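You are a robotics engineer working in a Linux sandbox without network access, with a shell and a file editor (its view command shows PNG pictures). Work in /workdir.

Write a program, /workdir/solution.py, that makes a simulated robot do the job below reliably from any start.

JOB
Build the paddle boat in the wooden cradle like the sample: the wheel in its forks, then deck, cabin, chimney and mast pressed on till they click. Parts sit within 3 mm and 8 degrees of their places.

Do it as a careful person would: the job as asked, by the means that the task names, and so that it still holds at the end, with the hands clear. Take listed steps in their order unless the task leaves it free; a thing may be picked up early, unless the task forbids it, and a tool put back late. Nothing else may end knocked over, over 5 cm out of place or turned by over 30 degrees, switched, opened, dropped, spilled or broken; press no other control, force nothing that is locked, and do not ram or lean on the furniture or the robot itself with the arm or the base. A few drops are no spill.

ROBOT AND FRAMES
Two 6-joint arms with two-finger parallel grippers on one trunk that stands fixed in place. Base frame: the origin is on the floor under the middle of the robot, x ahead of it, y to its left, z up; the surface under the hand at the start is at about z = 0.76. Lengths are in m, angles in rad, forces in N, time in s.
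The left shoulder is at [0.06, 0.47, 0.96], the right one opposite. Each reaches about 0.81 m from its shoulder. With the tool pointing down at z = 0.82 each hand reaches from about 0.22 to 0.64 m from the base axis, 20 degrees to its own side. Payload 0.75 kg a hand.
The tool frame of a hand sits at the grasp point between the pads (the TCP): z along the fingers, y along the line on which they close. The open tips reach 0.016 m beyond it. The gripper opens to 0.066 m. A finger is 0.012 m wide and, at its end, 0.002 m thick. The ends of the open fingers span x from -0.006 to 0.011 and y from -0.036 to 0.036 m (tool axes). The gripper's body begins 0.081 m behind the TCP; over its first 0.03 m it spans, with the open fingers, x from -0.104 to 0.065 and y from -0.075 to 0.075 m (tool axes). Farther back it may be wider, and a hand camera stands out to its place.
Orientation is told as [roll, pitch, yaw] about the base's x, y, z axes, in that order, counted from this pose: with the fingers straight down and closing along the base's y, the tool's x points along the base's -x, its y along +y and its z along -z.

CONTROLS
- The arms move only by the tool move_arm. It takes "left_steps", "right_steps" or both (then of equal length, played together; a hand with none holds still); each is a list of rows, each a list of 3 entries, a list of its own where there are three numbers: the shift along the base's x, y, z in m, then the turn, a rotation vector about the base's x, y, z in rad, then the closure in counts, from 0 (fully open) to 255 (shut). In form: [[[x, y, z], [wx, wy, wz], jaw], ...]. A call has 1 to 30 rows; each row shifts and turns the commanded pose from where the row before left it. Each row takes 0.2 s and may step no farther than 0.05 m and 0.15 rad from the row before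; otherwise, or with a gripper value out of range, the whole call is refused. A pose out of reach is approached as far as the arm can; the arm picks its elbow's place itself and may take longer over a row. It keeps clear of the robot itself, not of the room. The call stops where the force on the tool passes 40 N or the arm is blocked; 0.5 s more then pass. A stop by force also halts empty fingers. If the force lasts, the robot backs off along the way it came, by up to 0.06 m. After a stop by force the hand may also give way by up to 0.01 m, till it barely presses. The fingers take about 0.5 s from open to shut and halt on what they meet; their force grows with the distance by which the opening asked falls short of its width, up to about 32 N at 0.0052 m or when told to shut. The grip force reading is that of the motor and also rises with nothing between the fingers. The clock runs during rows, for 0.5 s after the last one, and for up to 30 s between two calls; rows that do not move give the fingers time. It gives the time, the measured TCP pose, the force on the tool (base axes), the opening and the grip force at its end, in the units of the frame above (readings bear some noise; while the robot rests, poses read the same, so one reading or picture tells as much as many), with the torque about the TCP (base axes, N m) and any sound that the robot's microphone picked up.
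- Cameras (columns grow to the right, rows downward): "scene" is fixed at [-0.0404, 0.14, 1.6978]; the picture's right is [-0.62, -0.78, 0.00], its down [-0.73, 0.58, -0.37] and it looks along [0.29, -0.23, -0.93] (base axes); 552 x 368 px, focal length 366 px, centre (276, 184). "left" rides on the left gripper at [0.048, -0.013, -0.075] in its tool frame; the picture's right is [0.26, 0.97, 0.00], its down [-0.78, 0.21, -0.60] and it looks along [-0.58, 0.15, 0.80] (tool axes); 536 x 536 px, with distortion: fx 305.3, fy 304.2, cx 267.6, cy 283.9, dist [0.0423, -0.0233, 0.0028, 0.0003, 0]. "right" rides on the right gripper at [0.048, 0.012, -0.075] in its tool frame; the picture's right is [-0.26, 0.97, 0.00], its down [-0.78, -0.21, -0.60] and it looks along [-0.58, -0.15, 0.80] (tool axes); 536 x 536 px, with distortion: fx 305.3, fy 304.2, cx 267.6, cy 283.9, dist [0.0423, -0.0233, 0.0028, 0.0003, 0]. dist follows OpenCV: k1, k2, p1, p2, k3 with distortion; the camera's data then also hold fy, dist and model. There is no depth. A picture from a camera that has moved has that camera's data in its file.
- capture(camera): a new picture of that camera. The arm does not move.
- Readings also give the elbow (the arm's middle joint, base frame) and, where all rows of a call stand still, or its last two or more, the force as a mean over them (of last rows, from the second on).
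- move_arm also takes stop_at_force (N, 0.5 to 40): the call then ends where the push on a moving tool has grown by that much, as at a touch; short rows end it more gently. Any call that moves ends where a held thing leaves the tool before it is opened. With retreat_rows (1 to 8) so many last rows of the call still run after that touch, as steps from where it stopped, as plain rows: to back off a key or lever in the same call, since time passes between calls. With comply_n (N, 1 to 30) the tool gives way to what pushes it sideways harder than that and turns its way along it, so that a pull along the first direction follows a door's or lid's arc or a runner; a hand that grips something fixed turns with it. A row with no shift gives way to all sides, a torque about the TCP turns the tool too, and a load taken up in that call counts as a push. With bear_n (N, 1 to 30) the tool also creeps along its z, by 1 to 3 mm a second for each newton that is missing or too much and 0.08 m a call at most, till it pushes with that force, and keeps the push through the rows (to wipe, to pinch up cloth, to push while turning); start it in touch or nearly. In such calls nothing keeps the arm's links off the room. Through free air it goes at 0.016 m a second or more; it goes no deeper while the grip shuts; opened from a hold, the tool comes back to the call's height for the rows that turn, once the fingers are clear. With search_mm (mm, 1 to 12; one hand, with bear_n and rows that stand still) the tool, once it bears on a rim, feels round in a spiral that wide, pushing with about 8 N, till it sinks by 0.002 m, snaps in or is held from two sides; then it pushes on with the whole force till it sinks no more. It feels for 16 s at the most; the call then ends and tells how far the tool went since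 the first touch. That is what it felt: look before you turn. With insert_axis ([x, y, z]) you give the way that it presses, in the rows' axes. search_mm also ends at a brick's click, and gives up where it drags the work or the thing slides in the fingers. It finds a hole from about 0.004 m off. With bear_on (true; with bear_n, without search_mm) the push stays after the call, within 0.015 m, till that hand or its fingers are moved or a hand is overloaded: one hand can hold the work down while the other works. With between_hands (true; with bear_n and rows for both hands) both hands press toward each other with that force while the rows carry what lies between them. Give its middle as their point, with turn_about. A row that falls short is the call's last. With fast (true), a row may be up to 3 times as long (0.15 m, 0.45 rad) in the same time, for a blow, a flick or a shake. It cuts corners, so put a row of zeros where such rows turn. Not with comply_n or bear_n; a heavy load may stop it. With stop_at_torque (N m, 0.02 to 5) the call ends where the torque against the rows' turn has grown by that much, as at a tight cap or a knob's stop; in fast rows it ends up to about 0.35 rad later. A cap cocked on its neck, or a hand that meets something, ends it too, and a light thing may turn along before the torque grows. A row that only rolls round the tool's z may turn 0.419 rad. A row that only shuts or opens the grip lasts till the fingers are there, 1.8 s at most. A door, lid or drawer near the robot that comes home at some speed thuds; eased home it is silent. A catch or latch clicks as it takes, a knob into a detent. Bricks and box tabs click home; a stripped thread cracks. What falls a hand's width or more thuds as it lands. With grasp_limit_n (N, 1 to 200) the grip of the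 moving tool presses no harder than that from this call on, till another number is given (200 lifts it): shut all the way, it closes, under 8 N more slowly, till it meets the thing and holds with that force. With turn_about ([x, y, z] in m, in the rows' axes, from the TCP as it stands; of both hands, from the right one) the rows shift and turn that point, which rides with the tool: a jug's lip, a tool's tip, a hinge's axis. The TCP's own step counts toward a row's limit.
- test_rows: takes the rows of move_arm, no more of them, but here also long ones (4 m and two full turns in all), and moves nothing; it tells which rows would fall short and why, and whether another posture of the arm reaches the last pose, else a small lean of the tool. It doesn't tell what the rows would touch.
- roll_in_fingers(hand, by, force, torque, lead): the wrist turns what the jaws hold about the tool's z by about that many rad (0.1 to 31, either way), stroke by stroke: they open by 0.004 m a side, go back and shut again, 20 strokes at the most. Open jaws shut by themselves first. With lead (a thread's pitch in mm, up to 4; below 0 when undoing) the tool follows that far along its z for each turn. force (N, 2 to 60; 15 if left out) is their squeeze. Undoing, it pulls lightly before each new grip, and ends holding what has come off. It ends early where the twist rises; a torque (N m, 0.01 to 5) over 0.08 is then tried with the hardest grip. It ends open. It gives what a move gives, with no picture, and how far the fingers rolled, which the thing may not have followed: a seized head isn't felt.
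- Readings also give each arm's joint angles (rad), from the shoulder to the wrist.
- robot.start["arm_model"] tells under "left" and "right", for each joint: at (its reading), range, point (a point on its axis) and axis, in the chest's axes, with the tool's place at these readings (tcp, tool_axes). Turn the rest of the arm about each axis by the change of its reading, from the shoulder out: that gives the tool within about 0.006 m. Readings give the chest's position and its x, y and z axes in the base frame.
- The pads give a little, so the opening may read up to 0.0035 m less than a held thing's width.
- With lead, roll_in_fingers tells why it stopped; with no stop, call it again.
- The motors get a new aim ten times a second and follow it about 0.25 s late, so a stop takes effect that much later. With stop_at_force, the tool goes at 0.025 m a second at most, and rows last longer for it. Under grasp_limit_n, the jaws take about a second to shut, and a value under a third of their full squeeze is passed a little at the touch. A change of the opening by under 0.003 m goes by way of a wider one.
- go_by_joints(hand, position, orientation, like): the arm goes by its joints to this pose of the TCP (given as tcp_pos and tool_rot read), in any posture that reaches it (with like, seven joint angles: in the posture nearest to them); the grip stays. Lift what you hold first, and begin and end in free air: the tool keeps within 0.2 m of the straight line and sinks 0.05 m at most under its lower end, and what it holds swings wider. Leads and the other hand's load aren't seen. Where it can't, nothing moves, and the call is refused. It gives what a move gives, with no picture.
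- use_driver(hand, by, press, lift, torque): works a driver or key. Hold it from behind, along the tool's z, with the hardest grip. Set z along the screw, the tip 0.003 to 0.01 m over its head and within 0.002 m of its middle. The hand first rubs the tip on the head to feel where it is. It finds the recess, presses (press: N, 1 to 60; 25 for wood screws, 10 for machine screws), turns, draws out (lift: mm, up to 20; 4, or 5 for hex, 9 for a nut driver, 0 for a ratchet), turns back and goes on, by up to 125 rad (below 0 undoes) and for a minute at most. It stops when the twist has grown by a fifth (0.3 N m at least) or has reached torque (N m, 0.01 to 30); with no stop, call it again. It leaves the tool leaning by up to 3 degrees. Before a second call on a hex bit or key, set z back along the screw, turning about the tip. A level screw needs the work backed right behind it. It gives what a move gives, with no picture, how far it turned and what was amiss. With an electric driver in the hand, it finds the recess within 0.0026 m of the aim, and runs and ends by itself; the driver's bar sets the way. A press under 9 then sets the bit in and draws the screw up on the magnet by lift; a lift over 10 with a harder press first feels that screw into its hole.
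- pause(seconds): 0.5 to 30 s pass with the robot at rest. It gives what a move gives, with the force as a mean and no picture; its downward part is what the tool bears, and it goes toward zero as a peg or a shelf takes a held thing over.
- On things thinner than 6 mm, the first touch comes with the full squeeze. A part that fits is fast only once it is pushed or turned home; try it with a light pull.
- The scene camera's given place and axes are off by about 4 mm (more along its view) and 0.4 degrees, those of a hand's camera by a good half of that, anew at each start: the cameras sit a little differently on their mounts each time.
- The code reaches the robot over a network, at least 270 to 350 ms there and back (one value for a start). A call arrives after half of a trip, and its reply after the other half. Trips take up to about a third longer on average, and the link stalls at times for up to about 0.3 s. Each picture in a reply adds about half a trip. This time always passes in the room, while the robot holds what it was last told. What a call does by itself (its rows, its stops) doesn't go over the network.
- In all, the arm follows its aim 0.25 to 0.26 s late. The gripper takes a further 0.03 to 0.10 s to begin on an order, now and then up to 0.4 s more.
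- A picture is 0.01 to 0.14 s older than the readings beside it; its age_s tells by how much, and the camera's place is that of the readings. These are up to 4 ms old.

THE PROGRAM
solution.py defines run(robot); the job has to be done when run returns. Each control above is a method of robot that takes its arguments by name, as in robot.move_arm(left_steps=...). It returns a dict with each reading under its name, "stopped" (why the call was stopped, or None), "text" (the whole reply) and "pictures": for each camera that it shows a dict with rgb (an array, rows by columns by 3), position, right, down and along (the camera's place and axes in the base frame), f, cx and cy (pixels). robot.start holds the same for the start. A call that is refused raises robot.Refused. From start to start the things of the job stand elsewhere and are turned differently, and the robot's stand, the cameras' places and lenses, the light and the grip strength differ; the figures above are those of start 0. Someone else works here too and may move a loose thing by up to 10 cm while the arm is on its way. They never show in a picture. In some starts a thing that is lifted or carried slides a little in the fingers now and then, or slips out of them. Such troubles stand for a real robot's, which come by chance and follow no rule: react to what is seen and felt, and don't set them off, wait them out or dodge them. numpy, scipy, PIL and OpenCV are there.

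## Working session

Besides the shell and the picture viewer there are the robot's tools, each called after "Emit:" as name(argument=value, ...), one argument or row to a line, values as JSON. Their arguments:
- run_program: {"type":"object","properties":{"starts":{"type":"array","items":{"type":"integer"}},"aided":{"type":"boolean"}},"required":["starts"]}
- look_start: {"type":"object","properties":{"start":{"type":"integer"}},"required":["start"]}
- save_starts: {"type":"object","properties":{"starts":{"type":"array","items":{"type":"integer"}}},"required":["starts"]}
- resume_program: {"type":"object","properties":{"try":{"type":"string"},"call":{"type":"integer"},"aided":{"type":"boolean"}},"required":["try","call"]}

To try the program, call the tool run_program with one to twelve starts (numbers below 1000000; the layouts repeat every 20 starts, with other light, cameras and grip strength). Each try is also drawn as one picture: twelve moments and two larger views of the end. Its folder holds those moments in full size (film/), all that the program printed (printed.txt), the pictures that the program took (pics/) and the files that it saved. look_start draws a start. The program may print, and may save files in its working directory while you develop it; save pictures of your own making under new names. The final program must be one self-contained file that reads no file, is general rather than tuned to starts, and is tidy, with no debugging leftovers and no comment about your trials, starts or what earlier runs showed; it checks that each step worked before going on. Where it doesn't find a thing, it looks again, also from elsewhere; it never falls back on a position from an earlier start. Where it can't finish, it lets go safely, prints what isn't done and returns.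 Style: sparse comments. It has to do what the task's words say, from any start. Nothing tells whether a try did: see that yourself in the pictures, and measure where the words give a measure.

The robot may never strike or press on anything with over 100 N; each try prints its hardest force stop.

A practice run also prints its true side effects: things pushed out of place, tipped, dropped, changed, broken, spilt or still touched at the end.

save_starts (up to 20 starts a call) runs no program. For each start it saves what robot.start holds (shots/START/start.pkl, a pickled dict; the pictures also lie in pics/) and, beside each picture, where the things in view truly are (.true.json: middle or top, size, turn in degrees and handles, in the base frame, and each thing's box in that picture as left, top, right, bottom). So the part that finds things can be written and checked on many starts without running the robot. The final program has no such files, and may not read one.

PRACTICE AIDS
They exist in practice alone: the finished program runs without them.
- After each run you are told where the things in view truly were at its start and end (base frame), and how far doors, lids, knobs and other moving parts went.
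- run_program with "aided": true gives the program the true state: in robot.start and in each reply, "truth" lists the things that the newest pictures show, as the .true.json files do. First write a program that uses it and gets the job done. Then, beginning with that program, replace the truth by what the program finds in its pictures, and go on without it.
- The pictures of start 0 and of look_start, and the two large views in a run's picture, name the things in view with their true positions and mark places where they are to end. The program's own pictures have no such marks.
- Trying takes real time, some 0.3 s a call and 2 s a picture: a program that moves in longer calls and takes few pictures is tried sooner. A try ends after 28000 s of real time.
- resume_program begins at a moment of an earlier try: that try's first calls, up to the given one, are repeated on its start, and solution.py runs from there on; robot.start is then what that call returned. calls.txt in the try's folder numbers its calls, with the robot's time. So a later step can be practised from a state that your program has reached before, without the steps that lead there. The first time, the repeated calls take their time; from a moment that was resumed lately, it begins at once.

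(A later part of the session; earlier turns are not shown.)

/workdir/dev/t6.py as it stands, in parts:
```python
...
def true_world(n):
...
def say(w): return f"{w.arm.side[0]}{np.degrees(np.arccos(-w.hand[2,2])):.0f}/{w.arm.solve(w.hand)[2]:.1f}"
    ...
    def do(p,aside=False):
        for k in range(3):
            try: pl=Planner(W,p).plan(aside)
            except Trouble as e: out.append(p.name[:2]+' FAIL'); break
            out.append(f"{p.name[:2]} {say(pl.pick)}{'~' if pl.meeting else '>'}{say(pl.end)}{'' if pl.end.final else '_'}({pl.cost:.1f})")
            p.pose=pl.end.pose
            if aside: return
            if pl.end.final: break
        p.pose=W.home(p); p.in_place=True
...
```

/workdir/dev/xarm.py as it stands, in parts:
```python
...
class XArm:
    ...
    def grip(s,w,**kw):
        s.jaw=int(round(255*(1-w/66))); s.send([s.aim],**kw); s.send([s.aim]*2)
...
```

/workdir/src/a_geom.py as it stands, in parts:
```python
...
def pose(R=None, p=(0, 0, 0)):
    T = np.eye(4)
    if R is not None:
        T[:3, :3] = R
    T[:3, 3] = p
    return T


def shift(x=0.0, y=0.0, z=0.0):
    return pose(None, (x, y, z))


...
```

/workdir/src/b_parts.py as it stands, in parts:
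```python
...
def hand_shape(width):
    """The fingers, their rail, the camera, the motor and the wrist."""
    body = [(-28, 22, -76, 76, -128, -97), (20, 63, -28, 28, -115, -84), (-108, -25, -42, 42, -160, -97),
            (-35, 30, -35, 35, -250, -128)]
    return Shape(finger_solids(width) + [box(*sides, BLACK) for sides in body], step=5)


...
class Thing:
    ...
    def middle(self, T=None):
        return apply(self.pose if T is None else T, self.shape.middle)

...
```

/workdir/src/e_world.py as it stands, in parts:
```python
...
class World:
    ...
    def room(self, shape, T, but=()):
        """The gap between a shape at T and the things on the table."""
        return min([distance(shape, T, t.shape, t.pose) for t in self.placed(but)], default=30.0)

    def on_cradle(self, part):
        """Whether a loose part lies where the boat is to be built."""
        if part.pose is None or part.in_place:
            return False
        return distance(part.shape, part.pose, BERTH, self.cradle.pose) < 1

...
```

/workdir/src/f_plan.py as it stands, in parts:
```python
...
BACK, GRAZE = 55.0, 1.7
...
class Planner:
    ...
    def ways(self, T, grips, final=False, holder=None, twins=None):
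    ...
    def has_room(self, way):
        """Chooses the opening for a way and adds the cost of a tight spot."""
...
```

```bash
cd /workdir && cat src/e_world.py
```

```text
# ---------------------------------------------------------------- what is where

WORK_AREA = np.array([[170.0, -470], [700, 600]])
OFFSETS = np.diag((np.array([2.0, 1.0, 1.0, 3.5, 2.0, 3.0]) * DEG) ** -2)
# How a part may have slipped in the fingers: down and aside in mm, and turned in degrees.
SLIPS = [(0, 0, 0), (5, 0, 0), (0, 0, 9), (0, 0, -9), (11, 0, 0), (-6, 0, 0), (0, 4, 0), (0, -4, 0), (6, 0, 9),
         (6, 0, -9), (0, 0, 20), (0, 0, -20)]
# How the boat may ride on the cradle's posts: its roll and pitch in degrees.
LISTS = [(0, 0), (7, 0), (-7, 0), (0, 7), (0, -7), (16, 0), (-16, 0)]
SEATED = firmness((0.8, 0.8, 0.3), (0.4, 0.3, 0.6))
CELL = 4.0
BERTH = Shape([box(-92, 92, -40, 40, 0, 60, WOOD)], step=8)
CAMERA_NOISE = np.linalg.inv(firmness(0.25, 0.08))


def sliding_way(hand):
    """The way in which a part slides out between the fingers, in the hand's axes."""
    return unit(hand[2, :3] * (-1, 0, -1))


def depth_kept(view, hand):
    """A firmness along the line of sight, where one picture tells little about a thin part."""
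    ray = np.r_[unit(apply(inv(hand), view.pose[:3, 3])), 0, 0, 0]
    return np.outer(ray, ray) / 0.5 ** 2


class Stay:
    """A spell in which a thing keeps still, with what the hands' cameras saw of it."""

    def __init__(self, T, firm):
        self.pose, self.anchor, self.firm, self.sights = T, T, firm, []


class World:
    def __init__(self, link, arms):
        self.link, self.arms = link, arms
        self.parts = make_parts()
        self.hull, self.wheel, self.deck, self.cabin, self.chimney, self.mast = self.parts
        self.cradle = Thing("cradle", cradle_shape(), [WOOD], spins=2)
        self.rack = Thing("rack", rack_shape(), [WOOD], spins=2)
        self.sample = Thing("sample", sample_shape(self.parts), [p.colours[0] for p in self.parts])
        self.things = [self.sample, self.cradle, self.rack] + self.parts
        self.boat, self.stays = None, []
        self.feet, self.table, self.uncluttered = np.zeros((0, 2)), None, None

    @property
    def adrift(self):
        """Whether the boat is out of its place; it is then one loose part."""
        return self.boat is not None and not self.boat.in_place

    def placed(self, but=()):
        things = [t for t in self.things if not t.in_place] + [self.boat] if self.adrift else self.things
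        return [t for t in things if t.pose is not None and t not in but]

    def home(self, part):
        return (self.cradle if part.name == "hull" else self.boat or self.cradle).pose @ part.home

    # -------- calibration

    def begin_stay(self, thing, T):
        """Notes that the thing now keeps still at about T; if it lies flat, its height and tilt are known."""
        firm = firmness(30, 20)
        for R, level in itertools.product(thing.rests, (TABLE, TABLE + PLATE)):
            flat = thing.resting(turn_onto(T[:3, :3] @ R[2], UP) @ T[:3, :3], *thing.middle(T)[:2], level)
            off = gap(flat, T)
            if np.abs(R[2]).max() > 0.9999 and abs(off[2]) < 2 and norm(off[3:]) < 3 * DEG:
                T, firm = flat, firmness((30, 30, 0.6), (0.3, 0.3, 20))
                break
        thing.pose, thing.stay = T, Stay(T, firm)
        self.stays.append(thing.stay)

    def note(self, thing, view, fit):
        axes = both_ways(view.pose)
        seen = inv(view.pose) @ fit.pose
        spread = np.linalg.inv(0.4 * axes.T @ fit.info @ axes + firmness(50, 30))
        noise = lever(seen[:3, 3]) @ CAMERA_NOISE @ lever(seen[:3, 3]).T
        if thing.round:
            spread[3:, 3:] += np.outer(seen[:3, 2], seen[:3, 2])
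        thing.stay.sights.append((view.arm, view.q, seen, np.linalg.inv(spread + noise)))

    def adjust(self, rounds=3):
        """Finds the joints' offsets and the things' poses that agree best with all that was seen."""
        stays = [s for s in self.stays if s.sights]
        for turn in range(rounds):
            n = 24 + 6 * len(stays)
            H, g = np.zeros((n, n)), np.zeros(n)

            def add(index, J, weight, r):
                H[np.ix_(index, index)] += J.T @ weight @ J
                g[index] += J.T @ weight @ r

            for k, arm in enumerate(self.arms):
                J = arm.jacobian(arm.at, arm.tcp[:3, 3])[:3] / 10
                add(12 * k + np.arange(6), np.eye(6), OFFSETS + J.T @ J, arm.offsets)
                add(12 * k + np.arange(6, 12), np.eye(6), firmness(0.7, 0.15), gap(inv(TIPS) @ arm.tool, np.eye(4)))
            for k, stay in enumerate(stays):
                own = 24 + 6 * k + np.arange(6)
                add(own, np.eye(6), stay.firm, gap(stay.pose, stay.anchor))
                for arm, q, seen, weight in stay.sights:
                    hand = arm.hand(q)
                    T, axes = hand @ arm.mount @ seen, both_ways(hand @ arm.mount)
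                    r, weight = gap(T, stay.pose), axes @ weight @ axes.T
                    J = np.c_[arm.jacobian(q, T[:3, 3]), lever(T[:3, 3] - hand[:3, 3]) @ both_ways(hand), -np.eye(6)]
                    doubt = 1 + (r @ weight @ r / 25 if turn >= rounds - 3 else 0)
                    add(np.r_[12 * self.arms.index(arm) + np.arange(12), own], J, weight / doubt, r)
            d = -np.linalg.solve(H, g)
            for k, arm in enumerate(self.arms):
                arm.offsets = arm.offsets + d[12 * k:12 * k + 6]
                arm.tool = arm.tool @ nudged(np.eye(4), d[12 * k + 6:12 * k + 12])
            for k, stay in enumerate(stays):
                stay.pose = nudged(stay.pose, d[24 + 6 * k:30 + 6 * k])
        for thing in self.things + [self.boat]:
            if thing and thing.stay:
                thing.pose = thing.stay.pose
        self.move_with_boat()

    def calibrate(self, arm, views):
        """Finds the cradle in each view, however far the arm is from its readings, and then the arm's offsets."""
        cradle, pairs = self.cradle, []
        for view in views:
            starts = [cradle.pose] + [T for _, T in self.candidates(view, cradle, cradle.middle(), 80)[:1]]
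            starts = [T @ S for T in starts for S in cradle.twins]
            fits = [Fit([view], cradle.shape, T, firmness(20, 4), (30, 22, 15, 10, 7, 5, 3, 2)) for T in starts]
            ends = [[f for f in fits if (f.pose[:3, 0] @ cradle.pose[:3, 0] > 0) == same] for same in (True, False)]
            pairs.append([max(end, key=lambda f: f.share + f.inner) for end in ends])
        pairs = [(view, pair) for view, pair in zip(views, pairs) if max(f.share for f in pair) > 0.5]
        if len(pairs) < 3:
            return False
        k = 0
        if cradle.stay is None:
            k = int(sum(b.share + b.inner - a.share - a.inner for _, (a, b) in pairs) > 0)
            self.begin_stay(cradle, cradle.pose @ cradle.twins[k])
        before = list(cradle.stay.sights)
        for view, pair in pairs:
            self.note(cradle, view, pair[k])
        self.adjust(6)
        cradle.stay.sights = before
        good = [self.refit(cradle, arm.place_view(view), adjust=False) is not None for view in views]
        self.adjust()
        return sum(good) >= 3

    # -------- seeing

    def in_front(self, thing):
        """The shapes that may hide a thing, with their poses."""
        own = [p for p in self.parts if thing is self.boat and p.in_place and p is not self.wheel]
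        others = [(t.shape, t.pose) for t in self.placed(own + [thing]) if t.stay or t.in_place or t is self.sample]
        return others + [(a.held.shape, a.hand() @ a.grip) for a in self.arms if a.held not in (None, thing)]

    def hidden(self, view, thing):
        """The pixels that tell nothing about a thing: fingers, arms, and other things of its colours."""
        own = sum(view.likeness(c) for c in thing.colours) > 0.5
        dark = (view.likeness(BLACK) > 0.5) & (view.blind == 0)
        if BLACK in thing.colours:
            r = 15 * view.f[0] / max(view.pose[2, 3] - TABLE - 38, 60)
            dark = grown(grown(~dark, r) == 0, r + 2) > 0
        out = (view.blind > 0) | dark
        for other in self.placed([thing]):
            labels = view.paint(other.shape.solids, other.pose)
            margin = (4 if other.stay else 8) * view.pixels_per_mm(other.middle())
            out |= grown(np.isin(labels, np.add(thing.colours, 1)), min(margin, 25)) > 0
            if other is self.sample or other.in_place:
                out |= (labels > 0) & ~own
        return out

    def candidates(self, view, thing, near=None, within=60.0):
        """Scored poses for the thing in one view, best first."""
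        hidden, out = self.hidden(view, thing), []
        for spot, seed in blobs(view, thing, hidden, TABLE + 10):
            for level, under in self.levels(thing):
                point = view.on_level([view.pixels(spot)], level + 10)[0]
                if not ((point[:2] > WORK_AREA[0]) & (point[:2] < WORK_AREA[1])).all():
                    continue
                if under and (np.abs(apply(inv(under.pose), point) - under.shape.middle)
                              > under.shape.high - under.shape.middle + 14)[:2].any():
                    continue
                if near is None or norm(point[:2] - near[:2]) < within:
                    out += guesses(view, thing, point, seed, hidden, level, 2 if near is None else None)
        return sorted(out, key=lambda t: -t[0])

    def levels(self, thing):
        """The heights on which a thing may lie, each with what it would lie on."""
        out = [(TABLE, None)]
        if thing.grips and self.cradle.pose is not None:
            out.append((TABLE + PLATE, self.cradle))
            if self.boat and not self.adrift:
                out.append((TABLE + PLATE + (DECK_TOP if self.deck.in_place else RIM), self.boat))
        return out

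    def likely_poses(self, thing, views):
        """Rough poses for the thing, the one that most views agree on first."""
        least = 0.25 if thing.grips else 0.4
        groups = [[(s, T, thing.middle(T)) for s, T in self.candidates(view, thing) if s > least] for view in views]

        def support(candidate):
            return candidate[0] + sum(max([s for s, _, p in group if norm(p - candidate[2]) < 22], default=0)
                                      for group in groups)

        out = []
        for _, T, p in sorted(sum(groups, []), key=support, reverse=True):
            if all(norm(p - thing.middle(S)) > 45 for S in out):
                out.append(T)
        return out

    def locate_roughly(self, thing, views):
        thing.pose, thing.stay = next(iter(self.likely_poses(thing, views)), None), None

    def scene(self):
        """A picture from the fixed camera, which is placed by the cradle once that is known."""
        for arm in self.arms:
            self.park(arm)
        return self.place_scene(View(self.link.picture("scene")))

    def place_scene(self, view):
        cradle = self.cradle
        if cradle.stay:
            for _, T in self.candidates(view, cradle, cradle.middle(), 70)[:1]:
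                start = shift(*(cradle.middle(T) - cradle.middle())) @ cradle.pose
                fit = Fit([view], cradle.shape, start, firmness((8, 8, 2), (0.1, 0.1, 0.5)), (4, 3, 2))
                if fit.share > 0.5:
                    view.pose = cradle.pose @ inv(fit.pose) @ view.pose
        return view

    def agreement(self, view, thing, T):
        """How well the thing at T covers its colour in the view, and the share of it that is in sight."""
        if apply(inv(view.pose), thing.middle(T))[2] < 30 or not view.within(view.pixels(thing.middle(T)), -60):
            return 0.0, 0.0
        hidden, own = self.hidden(view, thing), view.paint(thing.shape.solids, T) > 0
        seed = sum((spot for _, spot in blobs(view, thing, hidden, thing.middle(T)[2]) if spot[own].any()), own)
        return Patch(view, thing, thing.middle(T), hidden, seed).overlap(T)

    def identify(self, thing, views, within=60.0):
        """Finds how the thing lies from close views of where it is thought to be."""
        near = thing.middle()
        starts = [thing.pose] + [T for view in views for _, T in self.candidates(view, thing, near, within)[:7]]
        others, best, tried = self.in_front(thing), None, []
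        for T in starts:
            if any(self.alike(thing, T, S, 3, 10) for S in tried):
                continue
            tried.append(T)
            fit = Fit(views, thing.shape, T, firmness(5, 12 if thing is self.mast else 5), (10, 7, 5, 3, 2), others)
            if fit.count < 20 or fit.share < 0.35:
                continue
            each = [Fit([view], thing.shape, fit.pose, firmness(1, 0.7), (4, 3, 2), others) for view in views]
            share = sum(f.count for f in each) / max(sum(f.expected for f in each), 1)
            cover = [self.agreement(view, thing, f.pose) for view, f in zip(views, each)]
            overlap = sum(a * b for a, b in cover) / max(sum(b for _, b in cover), 0.3)
            usual = thing is not self.mast and abs(fit.pose[2, 2] - thing.rests[0][2, 2]) < 0.2
            score = share + overlap + 0.4 * np.mean([f.inner for f in each]) + 0.12 * usual
            dbg2("    guess", np.round(thing.middle(fit.pose)), np.round(fit.pose[2, :3], 2), fit.share, share, overlap, [round(f.inner, 2) for f in each], score)
            if share > 0.55 and overlap > 0.5 and (best is None or score > best[0]):
                best = score, fit.pose
        if best is None:
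            return False
        self.begin_stay(thing, best[1])
        for view in views:
            self.refit(thing, view, adjust=False)
        self.adjust()
        return bool(thing.stay.sights)

    @staticmethod
    def alike(thing, A, B, mm, degrees):
        if thing.round:
            ends = angle_between(A[:3, 2], B[:3, 2])
            turn = min(ends, np.pi - ends) if thing.name == "wheel" else ends
        else:
            turn = min(norm(gap(A @ S, B)[3:]) for S in thing.twins)
        return norm(thing.middle(A) - thing.middle(B)) < mm and turn < degrees * DEG

    def refit(self, thing, view, adjust=True, reaches=(6, 4, 3, 2)):
        """Measures a still thing anew. Gives its pose as it is for the hand just now, or None if it is not there."""
        fit = Fit([view], thing.shape, thing.pose, firmness(3, 3), reaches, self.in_front(thing))
        if fit.count < 14 or fit.share < 0.55:
            return None
        self.note(thing, view, fit)
        if not adjust:
            return fit.pose
        back = inv(view.pose)
        self.adjust(2)
        view.arm.place_view(view)
        info = 0.4 * fit.info
        off = gap(view.pose @ back @ fit.pose, thing.pose)
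        return nudged(thing.pose, np.linalg.solve(info + firmness(0.4, 0.3), info @ off))

    def trued(self, view):
        """The view, placed so that it shows the cradle just where that is known to be."""
        T = self.refit(self.cradle, view.arm.place_view(view))
        if T is not None:
            view.pose = self.cradle.pose @ inv(T) @ view.pose
        return view

    def base(self, view):
        """The pose of the boat, or of the empty cradle, as the view shows it; None if too little of it is seen."""
        T = self.refit(self.cradle, view)
        return self.refit(self.boat, view) if self.boat and self.boat.in_place else T

    def grow_boat(self, T):
        """Makes one thing of the parts that are fitted; it is at about T."""
        firm = [p for p in self.parts if p.in_place and p is not self.wheel]
        self.boat = Thing("hull", joined([(p.shape, p.home) for p in firm]), [p.colours[0] for p in firm],
                          home=np.eye(4), grips=boat_grips())
        self.boat.in_place = True
        self.settle_boat(T)

    def settle_boat(self, T=None):
        """Notes that the boat was touched and now keeps still."""
        self.boat.pose = self.boat.pose if T is None else T
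        self.boat.stay = Stay(self.boat.pose, SEATED)
        self.stays.append(self.boat.stay)
        self.move_with_boat()

    def move_with_boat(self):
        for part in self.parts:
            if part.in_place and not self.adrift:
                part.pose, part.stay = self.boat.pose @ part.home, None

    def shed(self):
        """Takes it that the part fitted last has come off the boat, which is out of its place."""
        last = [part for part in self.parts if part.in_place][-1]
        last.in_place, last.clicked, last.pose, self.boat = False, False, None, None
        if last is not self.hull:
            self.grow_boat(self.cradle.pose)
            self.boat.in_place, self.boat.pose, self.boat.stay = False, None, None

    def seated(self, views):
        """Measures the boat in trued views. Tells whether it sits in the cradle, for all that they show."""
        boat, seat, others = self.boat, self.cradle.pose, self.in_front(self.boat)
        if not views or self.on_cradle(self.deck):
            return True
        fit = Fit(views, boat.shape, seat, SEATED, (5, 3, 2), others)
        if fit.share < 0.8:
            starts = [seat @ pose(rot_x(a * DEG) @ rot_y(b * DEG), (-b, 0, abs(a + b) / 2)) for a, b in LISTS]
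            loose = max((Fit(views, boat.shape, T, firmness(4, 5), (12, 8, 5, 3, 2), others) for T in starts),
                        key=lambda f: f.merit)
            fit = loose if loose.merit > fit.merit + 0.2 * fit.expected else fit
        dbg("  seat", mmdeg(gap(inv(seat) @ fit.pose, np.eye(4))), fit.share, fit.count)
        self.settle_boat(fit.pose)
        return fit.expected < 100 or (fit.share > 0.5 and self.alike(boat, fit.pose, seat, 2.8, 3))

    def fit_held(self, views, part, hand, T, firm, others):
        """Fits a part that is at about T; firm holds about the hand's fingertips."""
        to_part = lever(T[:3, 3] - hand[:3, 3]) @ both_ways(hand)
        spread = to_part @ np.linalg.inv(firm) @ to_part.T
        spread[3:, 3:] += (part is self.mast) * (12 * DEG) ** 2 * np.outer(T[:3, 2], T[:3, 2])
        return Fit(views, part.shape, T, np.linalg.inv(spread), (16, 11, 7, 5, 3, 2), others)

    def seek_held(self, views, part, hand, T, firm, others):
        """The best fit of a part that may have slid or turned in the hand."""
        down = sliding_way(hand)
        starts = [hand @ pose(rot_y(degrees * DEG), mm * down + aside * cross(Y, down)) @ inv(hand) @ T
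                  for mm, aside, degrees in SLIPS]
        if part is self.mast:
            starts[1:1] = [T @ pose(rot_z(degrees * DEG)) for degrees in (18, -18, 40, -40)]
        fits = []
        for S in starts:
            fits.append(self.fit_held(views, part, hand, S, firm, others))
            if fits[-1].share > 0.86 and (part is not self.mast or len(fits) > 4):
                break

        def slip(fit):
            roll = abs(heading(inv(T) @ fit.pose)) / DEG * (part is self.mast)
            return norm(part.middle(fit.pose) - part.middle(T)) + 0.6 * roll

        # Of fits that are about as good, the one with the least slip is the likeliest.
        return max(fits, key=lambda f: f.merit - 0.006 * f.expected * slip(f))

    def measure_grip(self, arm, views):
        """Finds how the part sits in the fingers; the first view is the hand's own. Tells whether it is there."""
        part, hand = arm.held, arm.hand(views[0].q)
        down = np.r_[sliding_way(hand), 0, 0, 0]
        spread = np.linalg.inv(firmness((0.8, 0.6, 0.8) if len(views) == 1 else 2.5, (2, 3, 2)))
        firm = np.linalg.inv(spread + 2.5 ** 2 * np.outer(down, down))
        if len(views) == 1 and part in (self.chimney, self.mast):
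            firm += depth_kept(views[0], hand)
        fit = self.seek_held(views, part, hand, hand @ arm.taken, firm, self.in_front(part))
        if fit.share < 0.55 or fit.count < 14:
            return False
        arm.grip = inv(hand) @ fit.pose
        if len(views) > 1 or not self.alike(part, arm.grip, arm.taken, 2.5, 6):
            dbg("  slid" if len(views) == 1 else "  watched", mmdeg(gap(arm.grip, arm.taken)), fit.share)
            arm.taken = arm.grip
        return True

    # -------- room

    def room(self, shape, T, but=()):
        """The gap between a shape at T and the things on the table."""
        return min([distance(shape, T, t.shape, t.pose) for t in self.placed(but)], default=30.0)

    def on_cradle(self, part):
        """Whether a loose part lies where the boat is to be built."""
        if part.pose is None or part.in_place:
            return False
        return distance(part.shape, part.pose, BERTH, self.cradle.pose) < 1

    def note_table(self, views):
        """Maps the bare table: what is pale in the views and lies among the things that stand on it."""
        size = ((WORK_AREA[1] - WORK_AREA[0]) / CELL).astype(int)
        cells = np.stack(np.meshgrid(*map(np.arange, size), indexing="ij"), -1)
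        ground = np.dstack([WORK_AREA[0] + CELL * cells, np.full(size, TABLE)])
        pale, seen = np.zeros(size), np.zeros(size)
        for view in views:
            uv = view.pixels(ground)
            free = view.within(uv) & (sample(view.blind, uv) == 0)
            hsv = sample(view.hsv, uv)
            pale += free & (hsv[..., 1] < 0.22) & (hsv[..., 2] > 0.4)
            seen += free
        feet = np.concatenate([apply(t.pose, t.shape.corners) for t in self.placed()])
        self.feet = np.r_[self.feet, feet[:, 1::-1]]
        among, known = np.zeros(size, np.uint8), np.zeros(size, np.uint8)
        cv2.fillConvexPoly(among, cv2.convexHull(((self.feet - WORK_AREA[0, ::-1]) / CELL).astype(np.int32)), 1)
        for thing in self.placed():
            corners = (apply(thing.pose, thing.shape.corners)[:, :2] - WORK_AREA[0]) / CELL
            cv2.fillConvexPoly(known, cv2.convexHull(corners[:, ::-1].astype(np.int32)), 1)
        bare = cv2.medianBlur(((pale > 0.4 * seen) | (grown(known, 12 / CELL) > 0)).astype(np.uint8), 5)
        self.uncluttered = cv2.distanceTransform(bare, cv2.DIST_L2, 3) * CELL
        self.table = cv2.distanceTransform(bare & grown(among, 10 / CELL), cv2.DIST_L2, 3) * CELL

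    @staticmethod
    def least_on(chart, points):
        cells = np.clip(((points[:, :2] - WORK_AREA[0]) / CELL).astype(int), 0, np.subtract(chart.shape, 1))
        return chart[cells[:, 0], cells[:, 1]].min()

    def is_bare(self, part, T):
        return self.least_on(self.table, apply(T, part.shape.corners)) > 8 and self.room(part.shape, T, [part]) > 12

    def bare_spots(self, part):
        """Places for the part's middle on the bare table, each with the room there is round it."""
        out, least = [], min(part.shape.high - part.shape.low) / 2 + 14
        others = self.placed([part])
        for x, y in itertools.product(*(np.arange(*WORK_AREA[:, k], 25.0) for k in (0, 1))):
            spare = self.table[tuple((((x, y) - WORK_AREA[0]) / CELL).astype(int))]
            for t in others if spare > least else ():
                local = apply(inv(t.pose), (x, y, TABLE + 8))
                spare = min(spare, norm(local - np.clip(local, t.shape.low, t.shape.high)))
            if spare > least:
                out.append((x, y, spare - least))
        return out

    def gaps(self, arm, H, opening, but=()):
        """The gaps from the hand at H, with what it holds, to the things and the other hand, and to the table."""
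        shapes = [(hand_shape(round(opening)), H)] + ([(arm.held.shape, H @ arm.grip)] if arm.held else [])
        other = self.other(arm)
        theirs = [(hand_shape(round(other.width)), other.hand())]
        theirs += [(other.held.shape, other.hand() @ other.grip)] if other.held else []
        least = min(min([self.room(s, T, but)] + [distance(s, T, *o) for o in theirs]) for s, T in shapes)
        return least, min(apply(T, s.corners)[:, 2].min() for s, T in shapes) - TABLE

    def other(self, arm):
        return self.arms[1 - self.arms.index(arm)]

    def route(self, arm, goal, opening):
        """Readings through which the arm gets to the goal with room to spare, as low as it can."""
        def spare(q):
            things, table = self.gaps(arm, arm.hand(q), opening)
            return min(things, table - 18)

        start = arm.q
        ends = [(arm.hand(q)[:3, 3], spare(q) - 1.5) for q in (start, goal)]

        def clear(a, b, margin):
            step = gap(arm.hand(a), arm.hand(b))
            n = int(norm(step[:3]) / (margin + 1) + norm(step[3:]) / 0.15) + 2
            for k in sorted(range(1, n + 1), key=lambda k: abs(k - n / 2)):
                q = a + (b - a) * k / n
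                tip = arm.hand(q)[:3, 3]
                if spare(q) < min([margin] + [least + max(norm(tip - p) - 10, 0) * margin / 70 for p, least in ends]):
                    return False
            return True

        def risen(q):
            H = arm.hand(q)
            ups = [q + k * LIFT for k in (0.06, 0.12, 0.2, 0.3, 0.42)]
            ups += [arm.solve(shift(z=z) @ H) for z in (45, 100)]
            ups += [arm.solve(shift(0, aside * arm.sign, 40) @ H @ shift(z=-50)) for aside in (0, 70)]
            return [q] + [up for up in ups if up is not None and arm.allows(up)]

        ups = sorted(itertools.product(risen(start), risen(goal)), key=lambda ab: sum(arm.hand(q)[2, 3] for q in ab))
        for margin in (17, 7):
            upright = functools.cache(lambda a, b: a == b or clear(np.array(a), np.array(b), margin))
            for a, b in ups:
                if upright(tuple(start), tuple(a)) and upright(tuple(b), tuple(goal)) and clear(a, b, margin):
                    return [leg for leg in ((start, a), (a, b), (b, goal)) if norm(leg[0] - leg[1]) > 1e-6]
        return None

    def travel(self, arm, H, opening=None):
        goal = arm.solve(H)
        legs = None if goal is None else self.route(arm, goal, max(arm.width, opening or 0))
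        if legs is None:
            raise Trouble("there is no free way for the hand")
        if opening is not None:
            arm.jaw = jaw_counts(opening)
        arm.follow([q for a, b in legs for q in arm.eased(a, b, 30 if arm.held else 40)] or [goal])

    def park(self, arm):
        H = pose(attitude(-0.5 * arm.sign), (300, 400 * arm.sign, TABLE + 230))
        if norm(arm.hand()[:3, 3] - H[:3, 3]) > 40:
            self.travel(arm, H, None if arm.held else 66)

    def viewpoint(self, arm, point, reach, before=(), but=(), spread=False, leans=(-30, -15, 0, 15, 30)):
        """A pose from which the hand's camera sees the point well, unlike the poses before."""
        ray = arm.mount[:3, :3] @ unit([0, -0.46, 1])
        facing = np.arctan2(*(point - arm.shoulder)[1::-1])
        found = []
        for turn, lean, far in itertools.product(range(-150, 151, 30), leans, (1, 1.25)):
            R = attitude(facing + turn * DEG, lean * DEG)
            H = pose(R, point - R @ (arm.mount[:3, 3] + ray * reach * far))
            q = arm.solve(H)
            if q is None or apply(H, (0, 0, -216))[2] < TABLE + 165:
                continue
            cost = 0.5 * arm.strain(q) + 0.15 * norm(q - arm.q) + 2 * (far - 1) + 0.3 * (1 + (R @ ray)[2]) / 0.2
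            for B in before:
                cost += 3 * max(0, 1 - angle_between(R @ ray, B[:3, :3] @ ray) / (42 * DEG))
                cost += spread * 2 * max(0, 1 - norm(gap(H, B)[3:]) / (75 * DEG))
            found.append((cost, H))
        other = self.other(arm)
        screens = [(t.shape, inv(t.pose), -8) for t in self.placed(but) if t is self.sample or t.in_place]
        screens.append((hand_shape(round(other.width)), inv(other.hand()), 0))
        for _, H in sorted(found, key=lambda t: t[0]):
            eye = (H @ arm.mount)[:3, 3]
            blocked = any(shape.first_hit(apply(back, eye), apply(back, [point]), margin)[0][0] < 0.9
                          for shape, back, margin in screens)
            things, table = self.gaps(arm, H, 66)
            if not blocked and things > 22 and table > 45 and self.route(arm, arm.solve(H), 66) is not None:
                return H
        return None

    def views_of(self, arm, point, reach, count, but=(), spread=False, before=()):
        self.park(self.other(arm))
        poses, views = list(before), []
        for _ in range(count):
            H = self.viewpoint(arm, point, reach, poses, but, spread)
            if H is not None:
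                self.travel(arm, H, 66)
                poses.append(H)
                views.append(arm.view())
        return views

    def nearest_arm(self, point):
        return min(self.arms, key=lambda a: norm(point - a.shoulder) + 1000 * (a.held is not None))
```

```bash
cd /workdir/dev && cat k.py | head -30 && cat > t24.py <<'EOF'
from t6 import *
for n in eval(sys.argv[1]):
    W=true_world(n)
    for p in W.parts:
        if p.pose is None: continue
        P=Planner(W,p); ways=P.ways(p.pose,p.grips); ok=[w for w in ways if P.has_room(w)]
        closed=[W.room(hand_shape(round(w.grip.width)),shift(z=GRAZE)@w.hand,[p])>0 for w in ways]
        print(n,p.name,np.round(p.middle()),np.round(p.pose[2,:3],2),len(ways),len(ok),sum(closed),W.on_cradle(p),round(W.room(p.shape,p.pose,[p]),1))
EOF
python t24.py "[9,17]"
```

```text
import glob,os,pickle,json,sys,time
for _f in sorted(glob.glob('/workdir/src/*.py')):
    exec(compile(open(_f).read(),_f,'exec'))
sys.path.insert(0,'/workdir/dev')
from zoom import tile
np.set_printoptions(precision=1,suppress=True,linewidth=200)
def draw(view,items,size=None,s=3,pad=15,box=None,others=(),text=None):
    lines=[Fit.outline(view,shape,T,list(others)+[o for o in items if o[0] is not shape]).match(2.5) for shape,T in items]
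    return draw_lines(view,lines,size,s,pad,box,text)
def draw_lines(view,lines,size=None,s=3,pad=15,box=None,text=None):
    uv=np.concatenate([l.uv for l in lines]+[np.zeros((0,2))])
    if not len(uv): uv=np.array([[100.,100],[400,300]])
    lo=np.maximum(uv.min(0)-pad,0).astype(int); hi=np.minimum(uv.max(0)+pad,[view.width,view.height]).astype(int)
    if box is not None: lo,hi=np.array(box[:2]),np.array(box[2:])
    if size: s=size/max(hi-lo)
    im=cv2.resize(np.ascontiguousarray(view.raw[lo[1]:hi[1],lo[0]:hi[0]]),None,fx=s,fy=s,interpolation=cv2.INTER_CUBIC)
    for line in lines:
      for u,r,w,o in zip(line.uv,line.rim,line.weight,line.offset):
        q=(u-lo+.5)*s-.5; good=w>0.1 and abs(o)<1.2
        col=((0,255,255) if r else (255,255,255)) if good else ((255,0,255) if r else (0,0,0))
        cv2.circle(im,(int(q[0]*4),int(q[1]*4)),4 if s>1.5 else 2,col,-1,cv2.LINE_AA,2)
    if text: cv2.putText(im,text,(3,12),0,0.42,(0,0,0),3); cv2.putText(im,text,(3,12),0,0.42,(255,255,0),1)
    return im
def save(ims,cols,name='/workdir/pics/z.png'): cv2.imwrite(name,tile(ims,cols)[...,::-1])
def start(n): return pickle.load(open(f'/workdir/shots/{n}/start.pkl','rb'))
def truth(n):
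    T={}
    for c in('scene','left','right'):
        for t in json.load(open(f'/workdir/shots/{n}/pics/000_{c}.true.json'))['things']: T[t['name'].split()[-1]]=t
    return T
9 hull [374. 258. 774.] [0. 0. 1.] 10 10 10 False 37.7
9 wheel [353. 109. 785.] [-0.54  0.    0.84] 70 70 70 False 28.9
9 deck [ 265. -251.  766.] [0. 0. 1.] 52 51 51 False 27.2
9 cabin [ 391. -205.  778.] [0. 0. 1.] 46 46 46 False 1.4
9 chimney [ 342. -154.  764.] [-1.    0.    0.02] 9 0 1 False 0.2
9 mast [322. -81. 773.] [ 0.1  -0.99 -0.04] 77 65 77 True 0.0
17 hull [445. 337. 774.] [0. 0. 1.] 30 29 29 False 30.5
17 wheel [454. 194. 785.] [-0.54  0.    0.84] 11 11 11 False 17.4
17 deck [ 375. -151.  766.] [0. 0. 1.] 54 52 52 False 22.7
17 cabin [ 498. -127.  778.] [0. 0. 1.] 34 34 34 False 0.0
17 chimney [431. 107. 792.] [0. 0. 1.] 175 169 169 True 0.0
17 mast [381. -33. 773.] [ 0.1  -0.99 -0.04] 89 89 89 True 0.7
```

```bash
cd /workdir/dev && python - <<'EOF'
import re
s=open('t6.py').read()
s=s.replace("""            out.append(f"{p.name[:2]} {say(pl.pick)}{'~' if""","""            if pl is None or pl.end is None: out.append(p.name[:2]+(' NONE' if pl is None else ' PICK '+say(pl.pick))); break
            out.append(f"{p.name[:2]} {say(pl.pick)}{'~' if""")
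open('t6.py','w').write(s)
EOF
(timeout 550 python t6.py "range(0,20,2)" > /tmp/a.txt 2>&1 & timeout 550 python t6.py "range(1,20,2)" > /tmp/b.txt 2>&1; wait; cat /tmp/a.txt /tmp/b.txt)
```

```text
0 [322. -38.] ma r22/1.3>r22/1.2_(2.6) hu l10/1.9>l10/1.2(1.3) wh l8/1.7~r10/1.2(6.6) de r0/2.3>r0/1.4(1.0) ca r0/1.7>r0/1.4(0.3) ch r10/2.2>r10/1.4(0.4) ma l2/1.7~r0/1.5(5.7) 9s
2 [422.  62.] hu l10/2.2>l10/1.3(0.5) wh PICK l8/1.6 de r20/2.1>r20/0.9(4.5) ca r20/1.4>r20/0.8(4.5) ch l30/1.1>l30/1.6(3.4) ma r2/1.4~l20/1.2(7.6) 3s
4 [372. 112.] ma l2/1.3>l2/2.1_(1.2) hu l0/2.3>l0/1.5(0.0) wh PICK l8/1.8 de PICK r10/1.4 ca l20/1.2>l20/1.7(1.9) ch l30/0.9>l30/1.9(4.6) ma l2/2.1~r30/1.2(7.4) 8s
6 [372. -38.] ma r2/1.6>r2/1.1_(1.9) hu l20/2.2>l20/1.2(2.4) wh l8/1.1~r20/1.2(7.8) de r0/2.2>r0/1.1(0.5) ca r10/1.0>r10/1.3(1.4) ch r10/1.6>r10/1.2(0.6) ma l2/1.2~r0/1.3(5.9) 7s
8 [322.  12.] hu l0/1.5>l0/1.3(1.0) wh l0/1.6>l0/1.5(0.0) de r10/2.3>r10/1.3(1.0) ca r10/1.3>r10/1.3(0.4) ch r10/1.1>r10/1.1(1.2) ma r2/1.6~l20/1.3(6.7) 1s
10 [372.  62.] hu l0/2.3>l0/1.3(0.2) wh l8/1.9~r30/0.8(10.0) de r20/1.2>r20/1.0(3.3) ca l10/1.3>l10/1.4(0.6) ch l0/1.4>l0/1.4(0.0) ma l6/1.5~r20/1.2(8.2) 2s
12 [372.  12.] hu l10/2.2>l10/1.2(0.5) wh l8/1.3~r30/1.2(8.4) de r10/2.1>r10/1.1(1.4) ca r10/2.0>r10/1.1(1.5) ch r20/1.7>r20/1.1(2.2) ma r2/1.4~l20/1.1(7.1) 1s
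14 [422. 162.] ca l0/1.7>l0/1.8_(0.0) hu l0/2.1>l0/1.5(0.0) wh l0/1.6>l0/1.7(0.0) de l20/1.1>l20/1.7(2.4) ca l0/1.8>l0/1.5(0.0) ch l10/1.1>l10/1.7(0.9) ma r23/1.0~l20/1.6(9.2) 2s
16 [372. 112.] hu l0/2.1>l0/1.5(0.3) wh PICK l8/1.7 de l20/1.1>l20/1.8(2.1) ca l20/1.0>l20/1.7(2.5) ch l0/1.3>l0/1.6(0.0) ma r2/1.5~l10/1.4(5.7) 3s
18 [322.  62.] ma l2/1.1>l2/2.0_(0.7) hu l0/2.1>l0/1.5(0.7) wh l8/2.0~r30/1.0(8.9) de r10/2.2>r10/1.1(2.2) ca r10/1.6>r10/1.0(1.3) ch l20/1.0>l20/1.8(2.1) ma l2/2.0~r10/1.2(6.0) 11s
1 [422.  62.] ma l22/1.2>l22/1.5_(4.1) hu l10/2.2>l10/1.3(0.6) wh l8/1.2~r0/1.5_(6.3) wh l30/1.2>l0/1.4(1.2) de r20/2.0>r20/0.9(4.3) ca r30/1.3>r30/1.0(3.6) ch r40/1.0>r40/1.0(8.6) ma l2/1.2~r20/1.0(8.2) 18s
3 [372.  12.] ch l0/1.3>l0/1.5_(0.1) hu l10/1.9>l10/1.3(0.9) wh l0/1.8>l0/1.3(0.0) de r10/2.2>r10/1.1(2.4) ca r10/1.9>r10/1.1(1.6) ch l10/1.7>l10/1.3(0.3) ma r6/0.9~l20/1.1(9.6) 10s
5 [322. -38.] ma r2/1.5>r2/1.3_(0.1) hu l10/1.9>l10/1.1(0.7) wh l8/1.3~r10/1.2(6.7) de r0/2.4>r0/1.3(0.1) ca r0/2.1>r0/1.4(0.0) ch r10/1.4>r10/1.4(0.3) ma r2/1.3~l20/1.0(7.7) 6s
/workdir/dev/t6.py:20: RuntimeWarning: invalid value encountered in arccos
  def say(w): return f"{w.arm.side[0]}{np.degrees(np.arccos(-w.hand[2,2])):.0f}/{w.arm.solve(w.hand)[2]:.1f}"
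7 [372. 112.] hu l0/1.8>l0/1.5(0.0) wh PICK l8/1.9 de l20/0.9>l20/1.8(3.2) ca l10/1.1>l10/1.6(1.0) ch l20/1.2>l20/1.8(1.5) ma PICK rnan/1.7 15s
9 [322. -38.] ma r2/1.5>r2/1.3_(0.1) hu l10/1.8>l10/1.2(1.3) wh l8/1.6~r10/1.2(6.7) de r0/2.3>r0/1.3(0.1) ca r0/1.8>r0/1.4(0.0) ch NONE ma r2/1.3~l20/1.0(7.7) 16s
11 [372. 112.] ma l22/2.0>l22/1.1_(2.5) hu l0/1.6>l0/1.6(0.5) wh l0/1.8>l0/1.7(0.0) de l20/1.0>l20/1.8(2.8) ca r40/1.0>r40/1.6_(5.6) ca l10/1.2>l10/1.6(0.4) ch l0/1.5>l0/1.6(0.0) ma r2/1.0~l10/1.4(6.6) 13s
13 [372.  12.] hu l10/2.2>l10/1.2(1.4) wh l8/1.6~r30/1.2(8.6) de r10/2.1>r10/1.1(1.4) ca r20/1.3>r20/1.2(1.9) ch l10/1.3>l10/1.3(0.3) ma r2/1.6~l20/1.1(8.6) 1s
15 [322.  12.] ma l2/1.1>l2/2.0_(5.0) hu l0/2.3>l0/1.2(0.3) wh l8/1.8~r20/1.1(7.4) de r10/2.3>r10/1.3(0.9) ca r10/1.8>r10/1.2(0.9) ch l10/1.3>l10/1.5(0.3) ma l2/2.0~r0/1.3(5.5) 9s
17 [422.  62.] ch l0/1.3>l0/1.4_(0.1) ma r22/1.0>r22/1.0_(3.8) hu l10/2.0>l10/1.3(0.4) wh PICK l8/1.3 de r20/1.3>r20/0.9(4.4) ca r20/1.0>r20/0.8(5.0) ch l10/1.6>l10/1.3(0.3) ma r23/1.1~l20/1.2(9.4) 12s
19 [422. 112.] ma l2/1.3>l2/1.9_(0.1) hu l0/2.2>l0/1.3(0.2) wh l0/1.7>l0/1.5(0.0) de l20/0.9>l20/1.7(4.1) ca l30/0.9>l30/1.7(4.4) ch l30/1.1>l30/1.8(3.4) ma l2/1.9~r30/0.9(9.0) 4s
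```

```bash
cd /workdir/dev && sed -i "s#sorted(glob.glob('/workdir/src/\*.py'))#sorted(glob.glob(os.environ.get('SRC','/workdir/src')+'/*.py'))#" k.py && head -3 k.py && ls ../keep/src034 && (SRC=/workdir/keep/src034 timeout 550 python t6.py "[2,4,16]" > /tmp/a.txt 2>&1 & SRC=/workdir/keep/src034 timeout 550 python t6.py "[7,17,9]" > /tmp/b.txt 2>&1; wait; cat /tmp/a.txt /tmp/b.txt); diff <(sed -n '/def has_room/,/def meeting(/p' ../keep/src034/f_plan.py) <(sed -n '/def has_room/,/def meeting(/p' ../src/f_plan.py)
```

```text
import glob,os,pickle,json,sys,time
for _f in sorted(glob.glob(os.environ.get('SRC','/workdir/src')+'/*.py')):
    exec(compile(open(_f).read(),_f,'exec'))
a_geom.py
b_parts.py
c_view.py
d_arm.py
e_world.py
f_plan.py
g_job.py
2 [422.  62.] hu l10/2.2>l10/1.3(0.5) wh PICK l8/1.6 de r20/2.1>r20/0.9(4.5) ca r20/1.4>r20/0.8(3.8) ch l30/1.1>l30/1.6(3.4) ma r2/1.4~l20/1.2(7.6) 3s
4 [372. 112.] ma l2/1.3>l2/2.1_(1.2) hu l0/2.3>l0/1.5(0.0) wh PICK l8/1.8 de PICK r10/1.4 ca l20/1.2>l20/1.7(1.9) ch l30/1.0>l30/1.9(3.7) ma l2/2.1~r30/1.2(7.4) 7s
16 [372. 112.] hu l0/2.1>l0/1.5(0.0) wh PICK l8/1.7 de l20/1.1>l20/1.8(2.1) ca l20/1.0>l20/1.7(2.5) ch l0/1.3>l0/1.6(0.0) ma r2/1.5~l10/1.4(5.7) 3s
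7 [372. 112.] hu l0/1.8>l0/1.5(0.0) wh PICK l8/1.9 de l20/0.9>l20/1.8(3.2) ca l10/1.1>l10/1.6(1.0) ch l20/1.2>l20/1.8(1.5) ma NONE 13s
17 [422.  62.] ch l0/1.3>l0/1.4_(0.1) ma r22/1.0>r22/1.0_(3.8) hu l10/2.0>l10/1.3(0.4) wh PICK l8/1.3 de r20/1.3>r20/0.9(4.4) ca r20/1.0>r20/0.8(5.0) ch l10/1.6>l10/1.3(0.3) ma r23/1.1~l20/1.2(9.4) 11s
9 [322. -38.] ma r2/1.5>r2/1.3_(0.1) hu l10/1.8>l10/1.2(1.3) wh l8/1.6~r10/1.2(6.7) de r0/2.3>r0/1.3(0.1) ca r0/1.8>r0/1.4(0.0) ch NONE ma r2/1.3~l20/1.0(7.7) 16s
5c5
<             grip = way.grip
---
>             world, grip = self.world, way.grip
8c8
<             but = [self.part] + [t for t in self.world.parts if way.final and self.world.on_cradle(t)]
---
>             but = [self.part] + [t for t in world.parts if way.final and world.on_cradle(t)]
10c10
<             for opening, cost in openings:
---
>             for opening, cost in openings if world.room(hand_shape(round(grip.width)), low, but) > 0 else ():
12c12
<                 if cost >= best or apply(low, hand.corners)[:, 2].min() < TABLE or self.world.room(hand, low, but) <= 0:
---
>                 if cost >= best or apply(low, hand.corners)[:, 2].min() < TABLE or world.room(hand, low, but) <= 0:
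14c14
<                 room = min(self.world.room(hand, shift(z=4) @ low @ shift(z=-d), but) for d in (0, 12, 30, BACK))
---
>                 room = min(world.room(hand, shift(z=4) @ low @ shift(z=-d), but) for d in (0, 12, 30, BACK))
15a16,17
>                 clear = world.least_on(world.uncluttered, apply(low, np.outer((0.5, -0.5), opening * Y)))
>                 cost += 4 * max(0, 1 - clear / 10)
```

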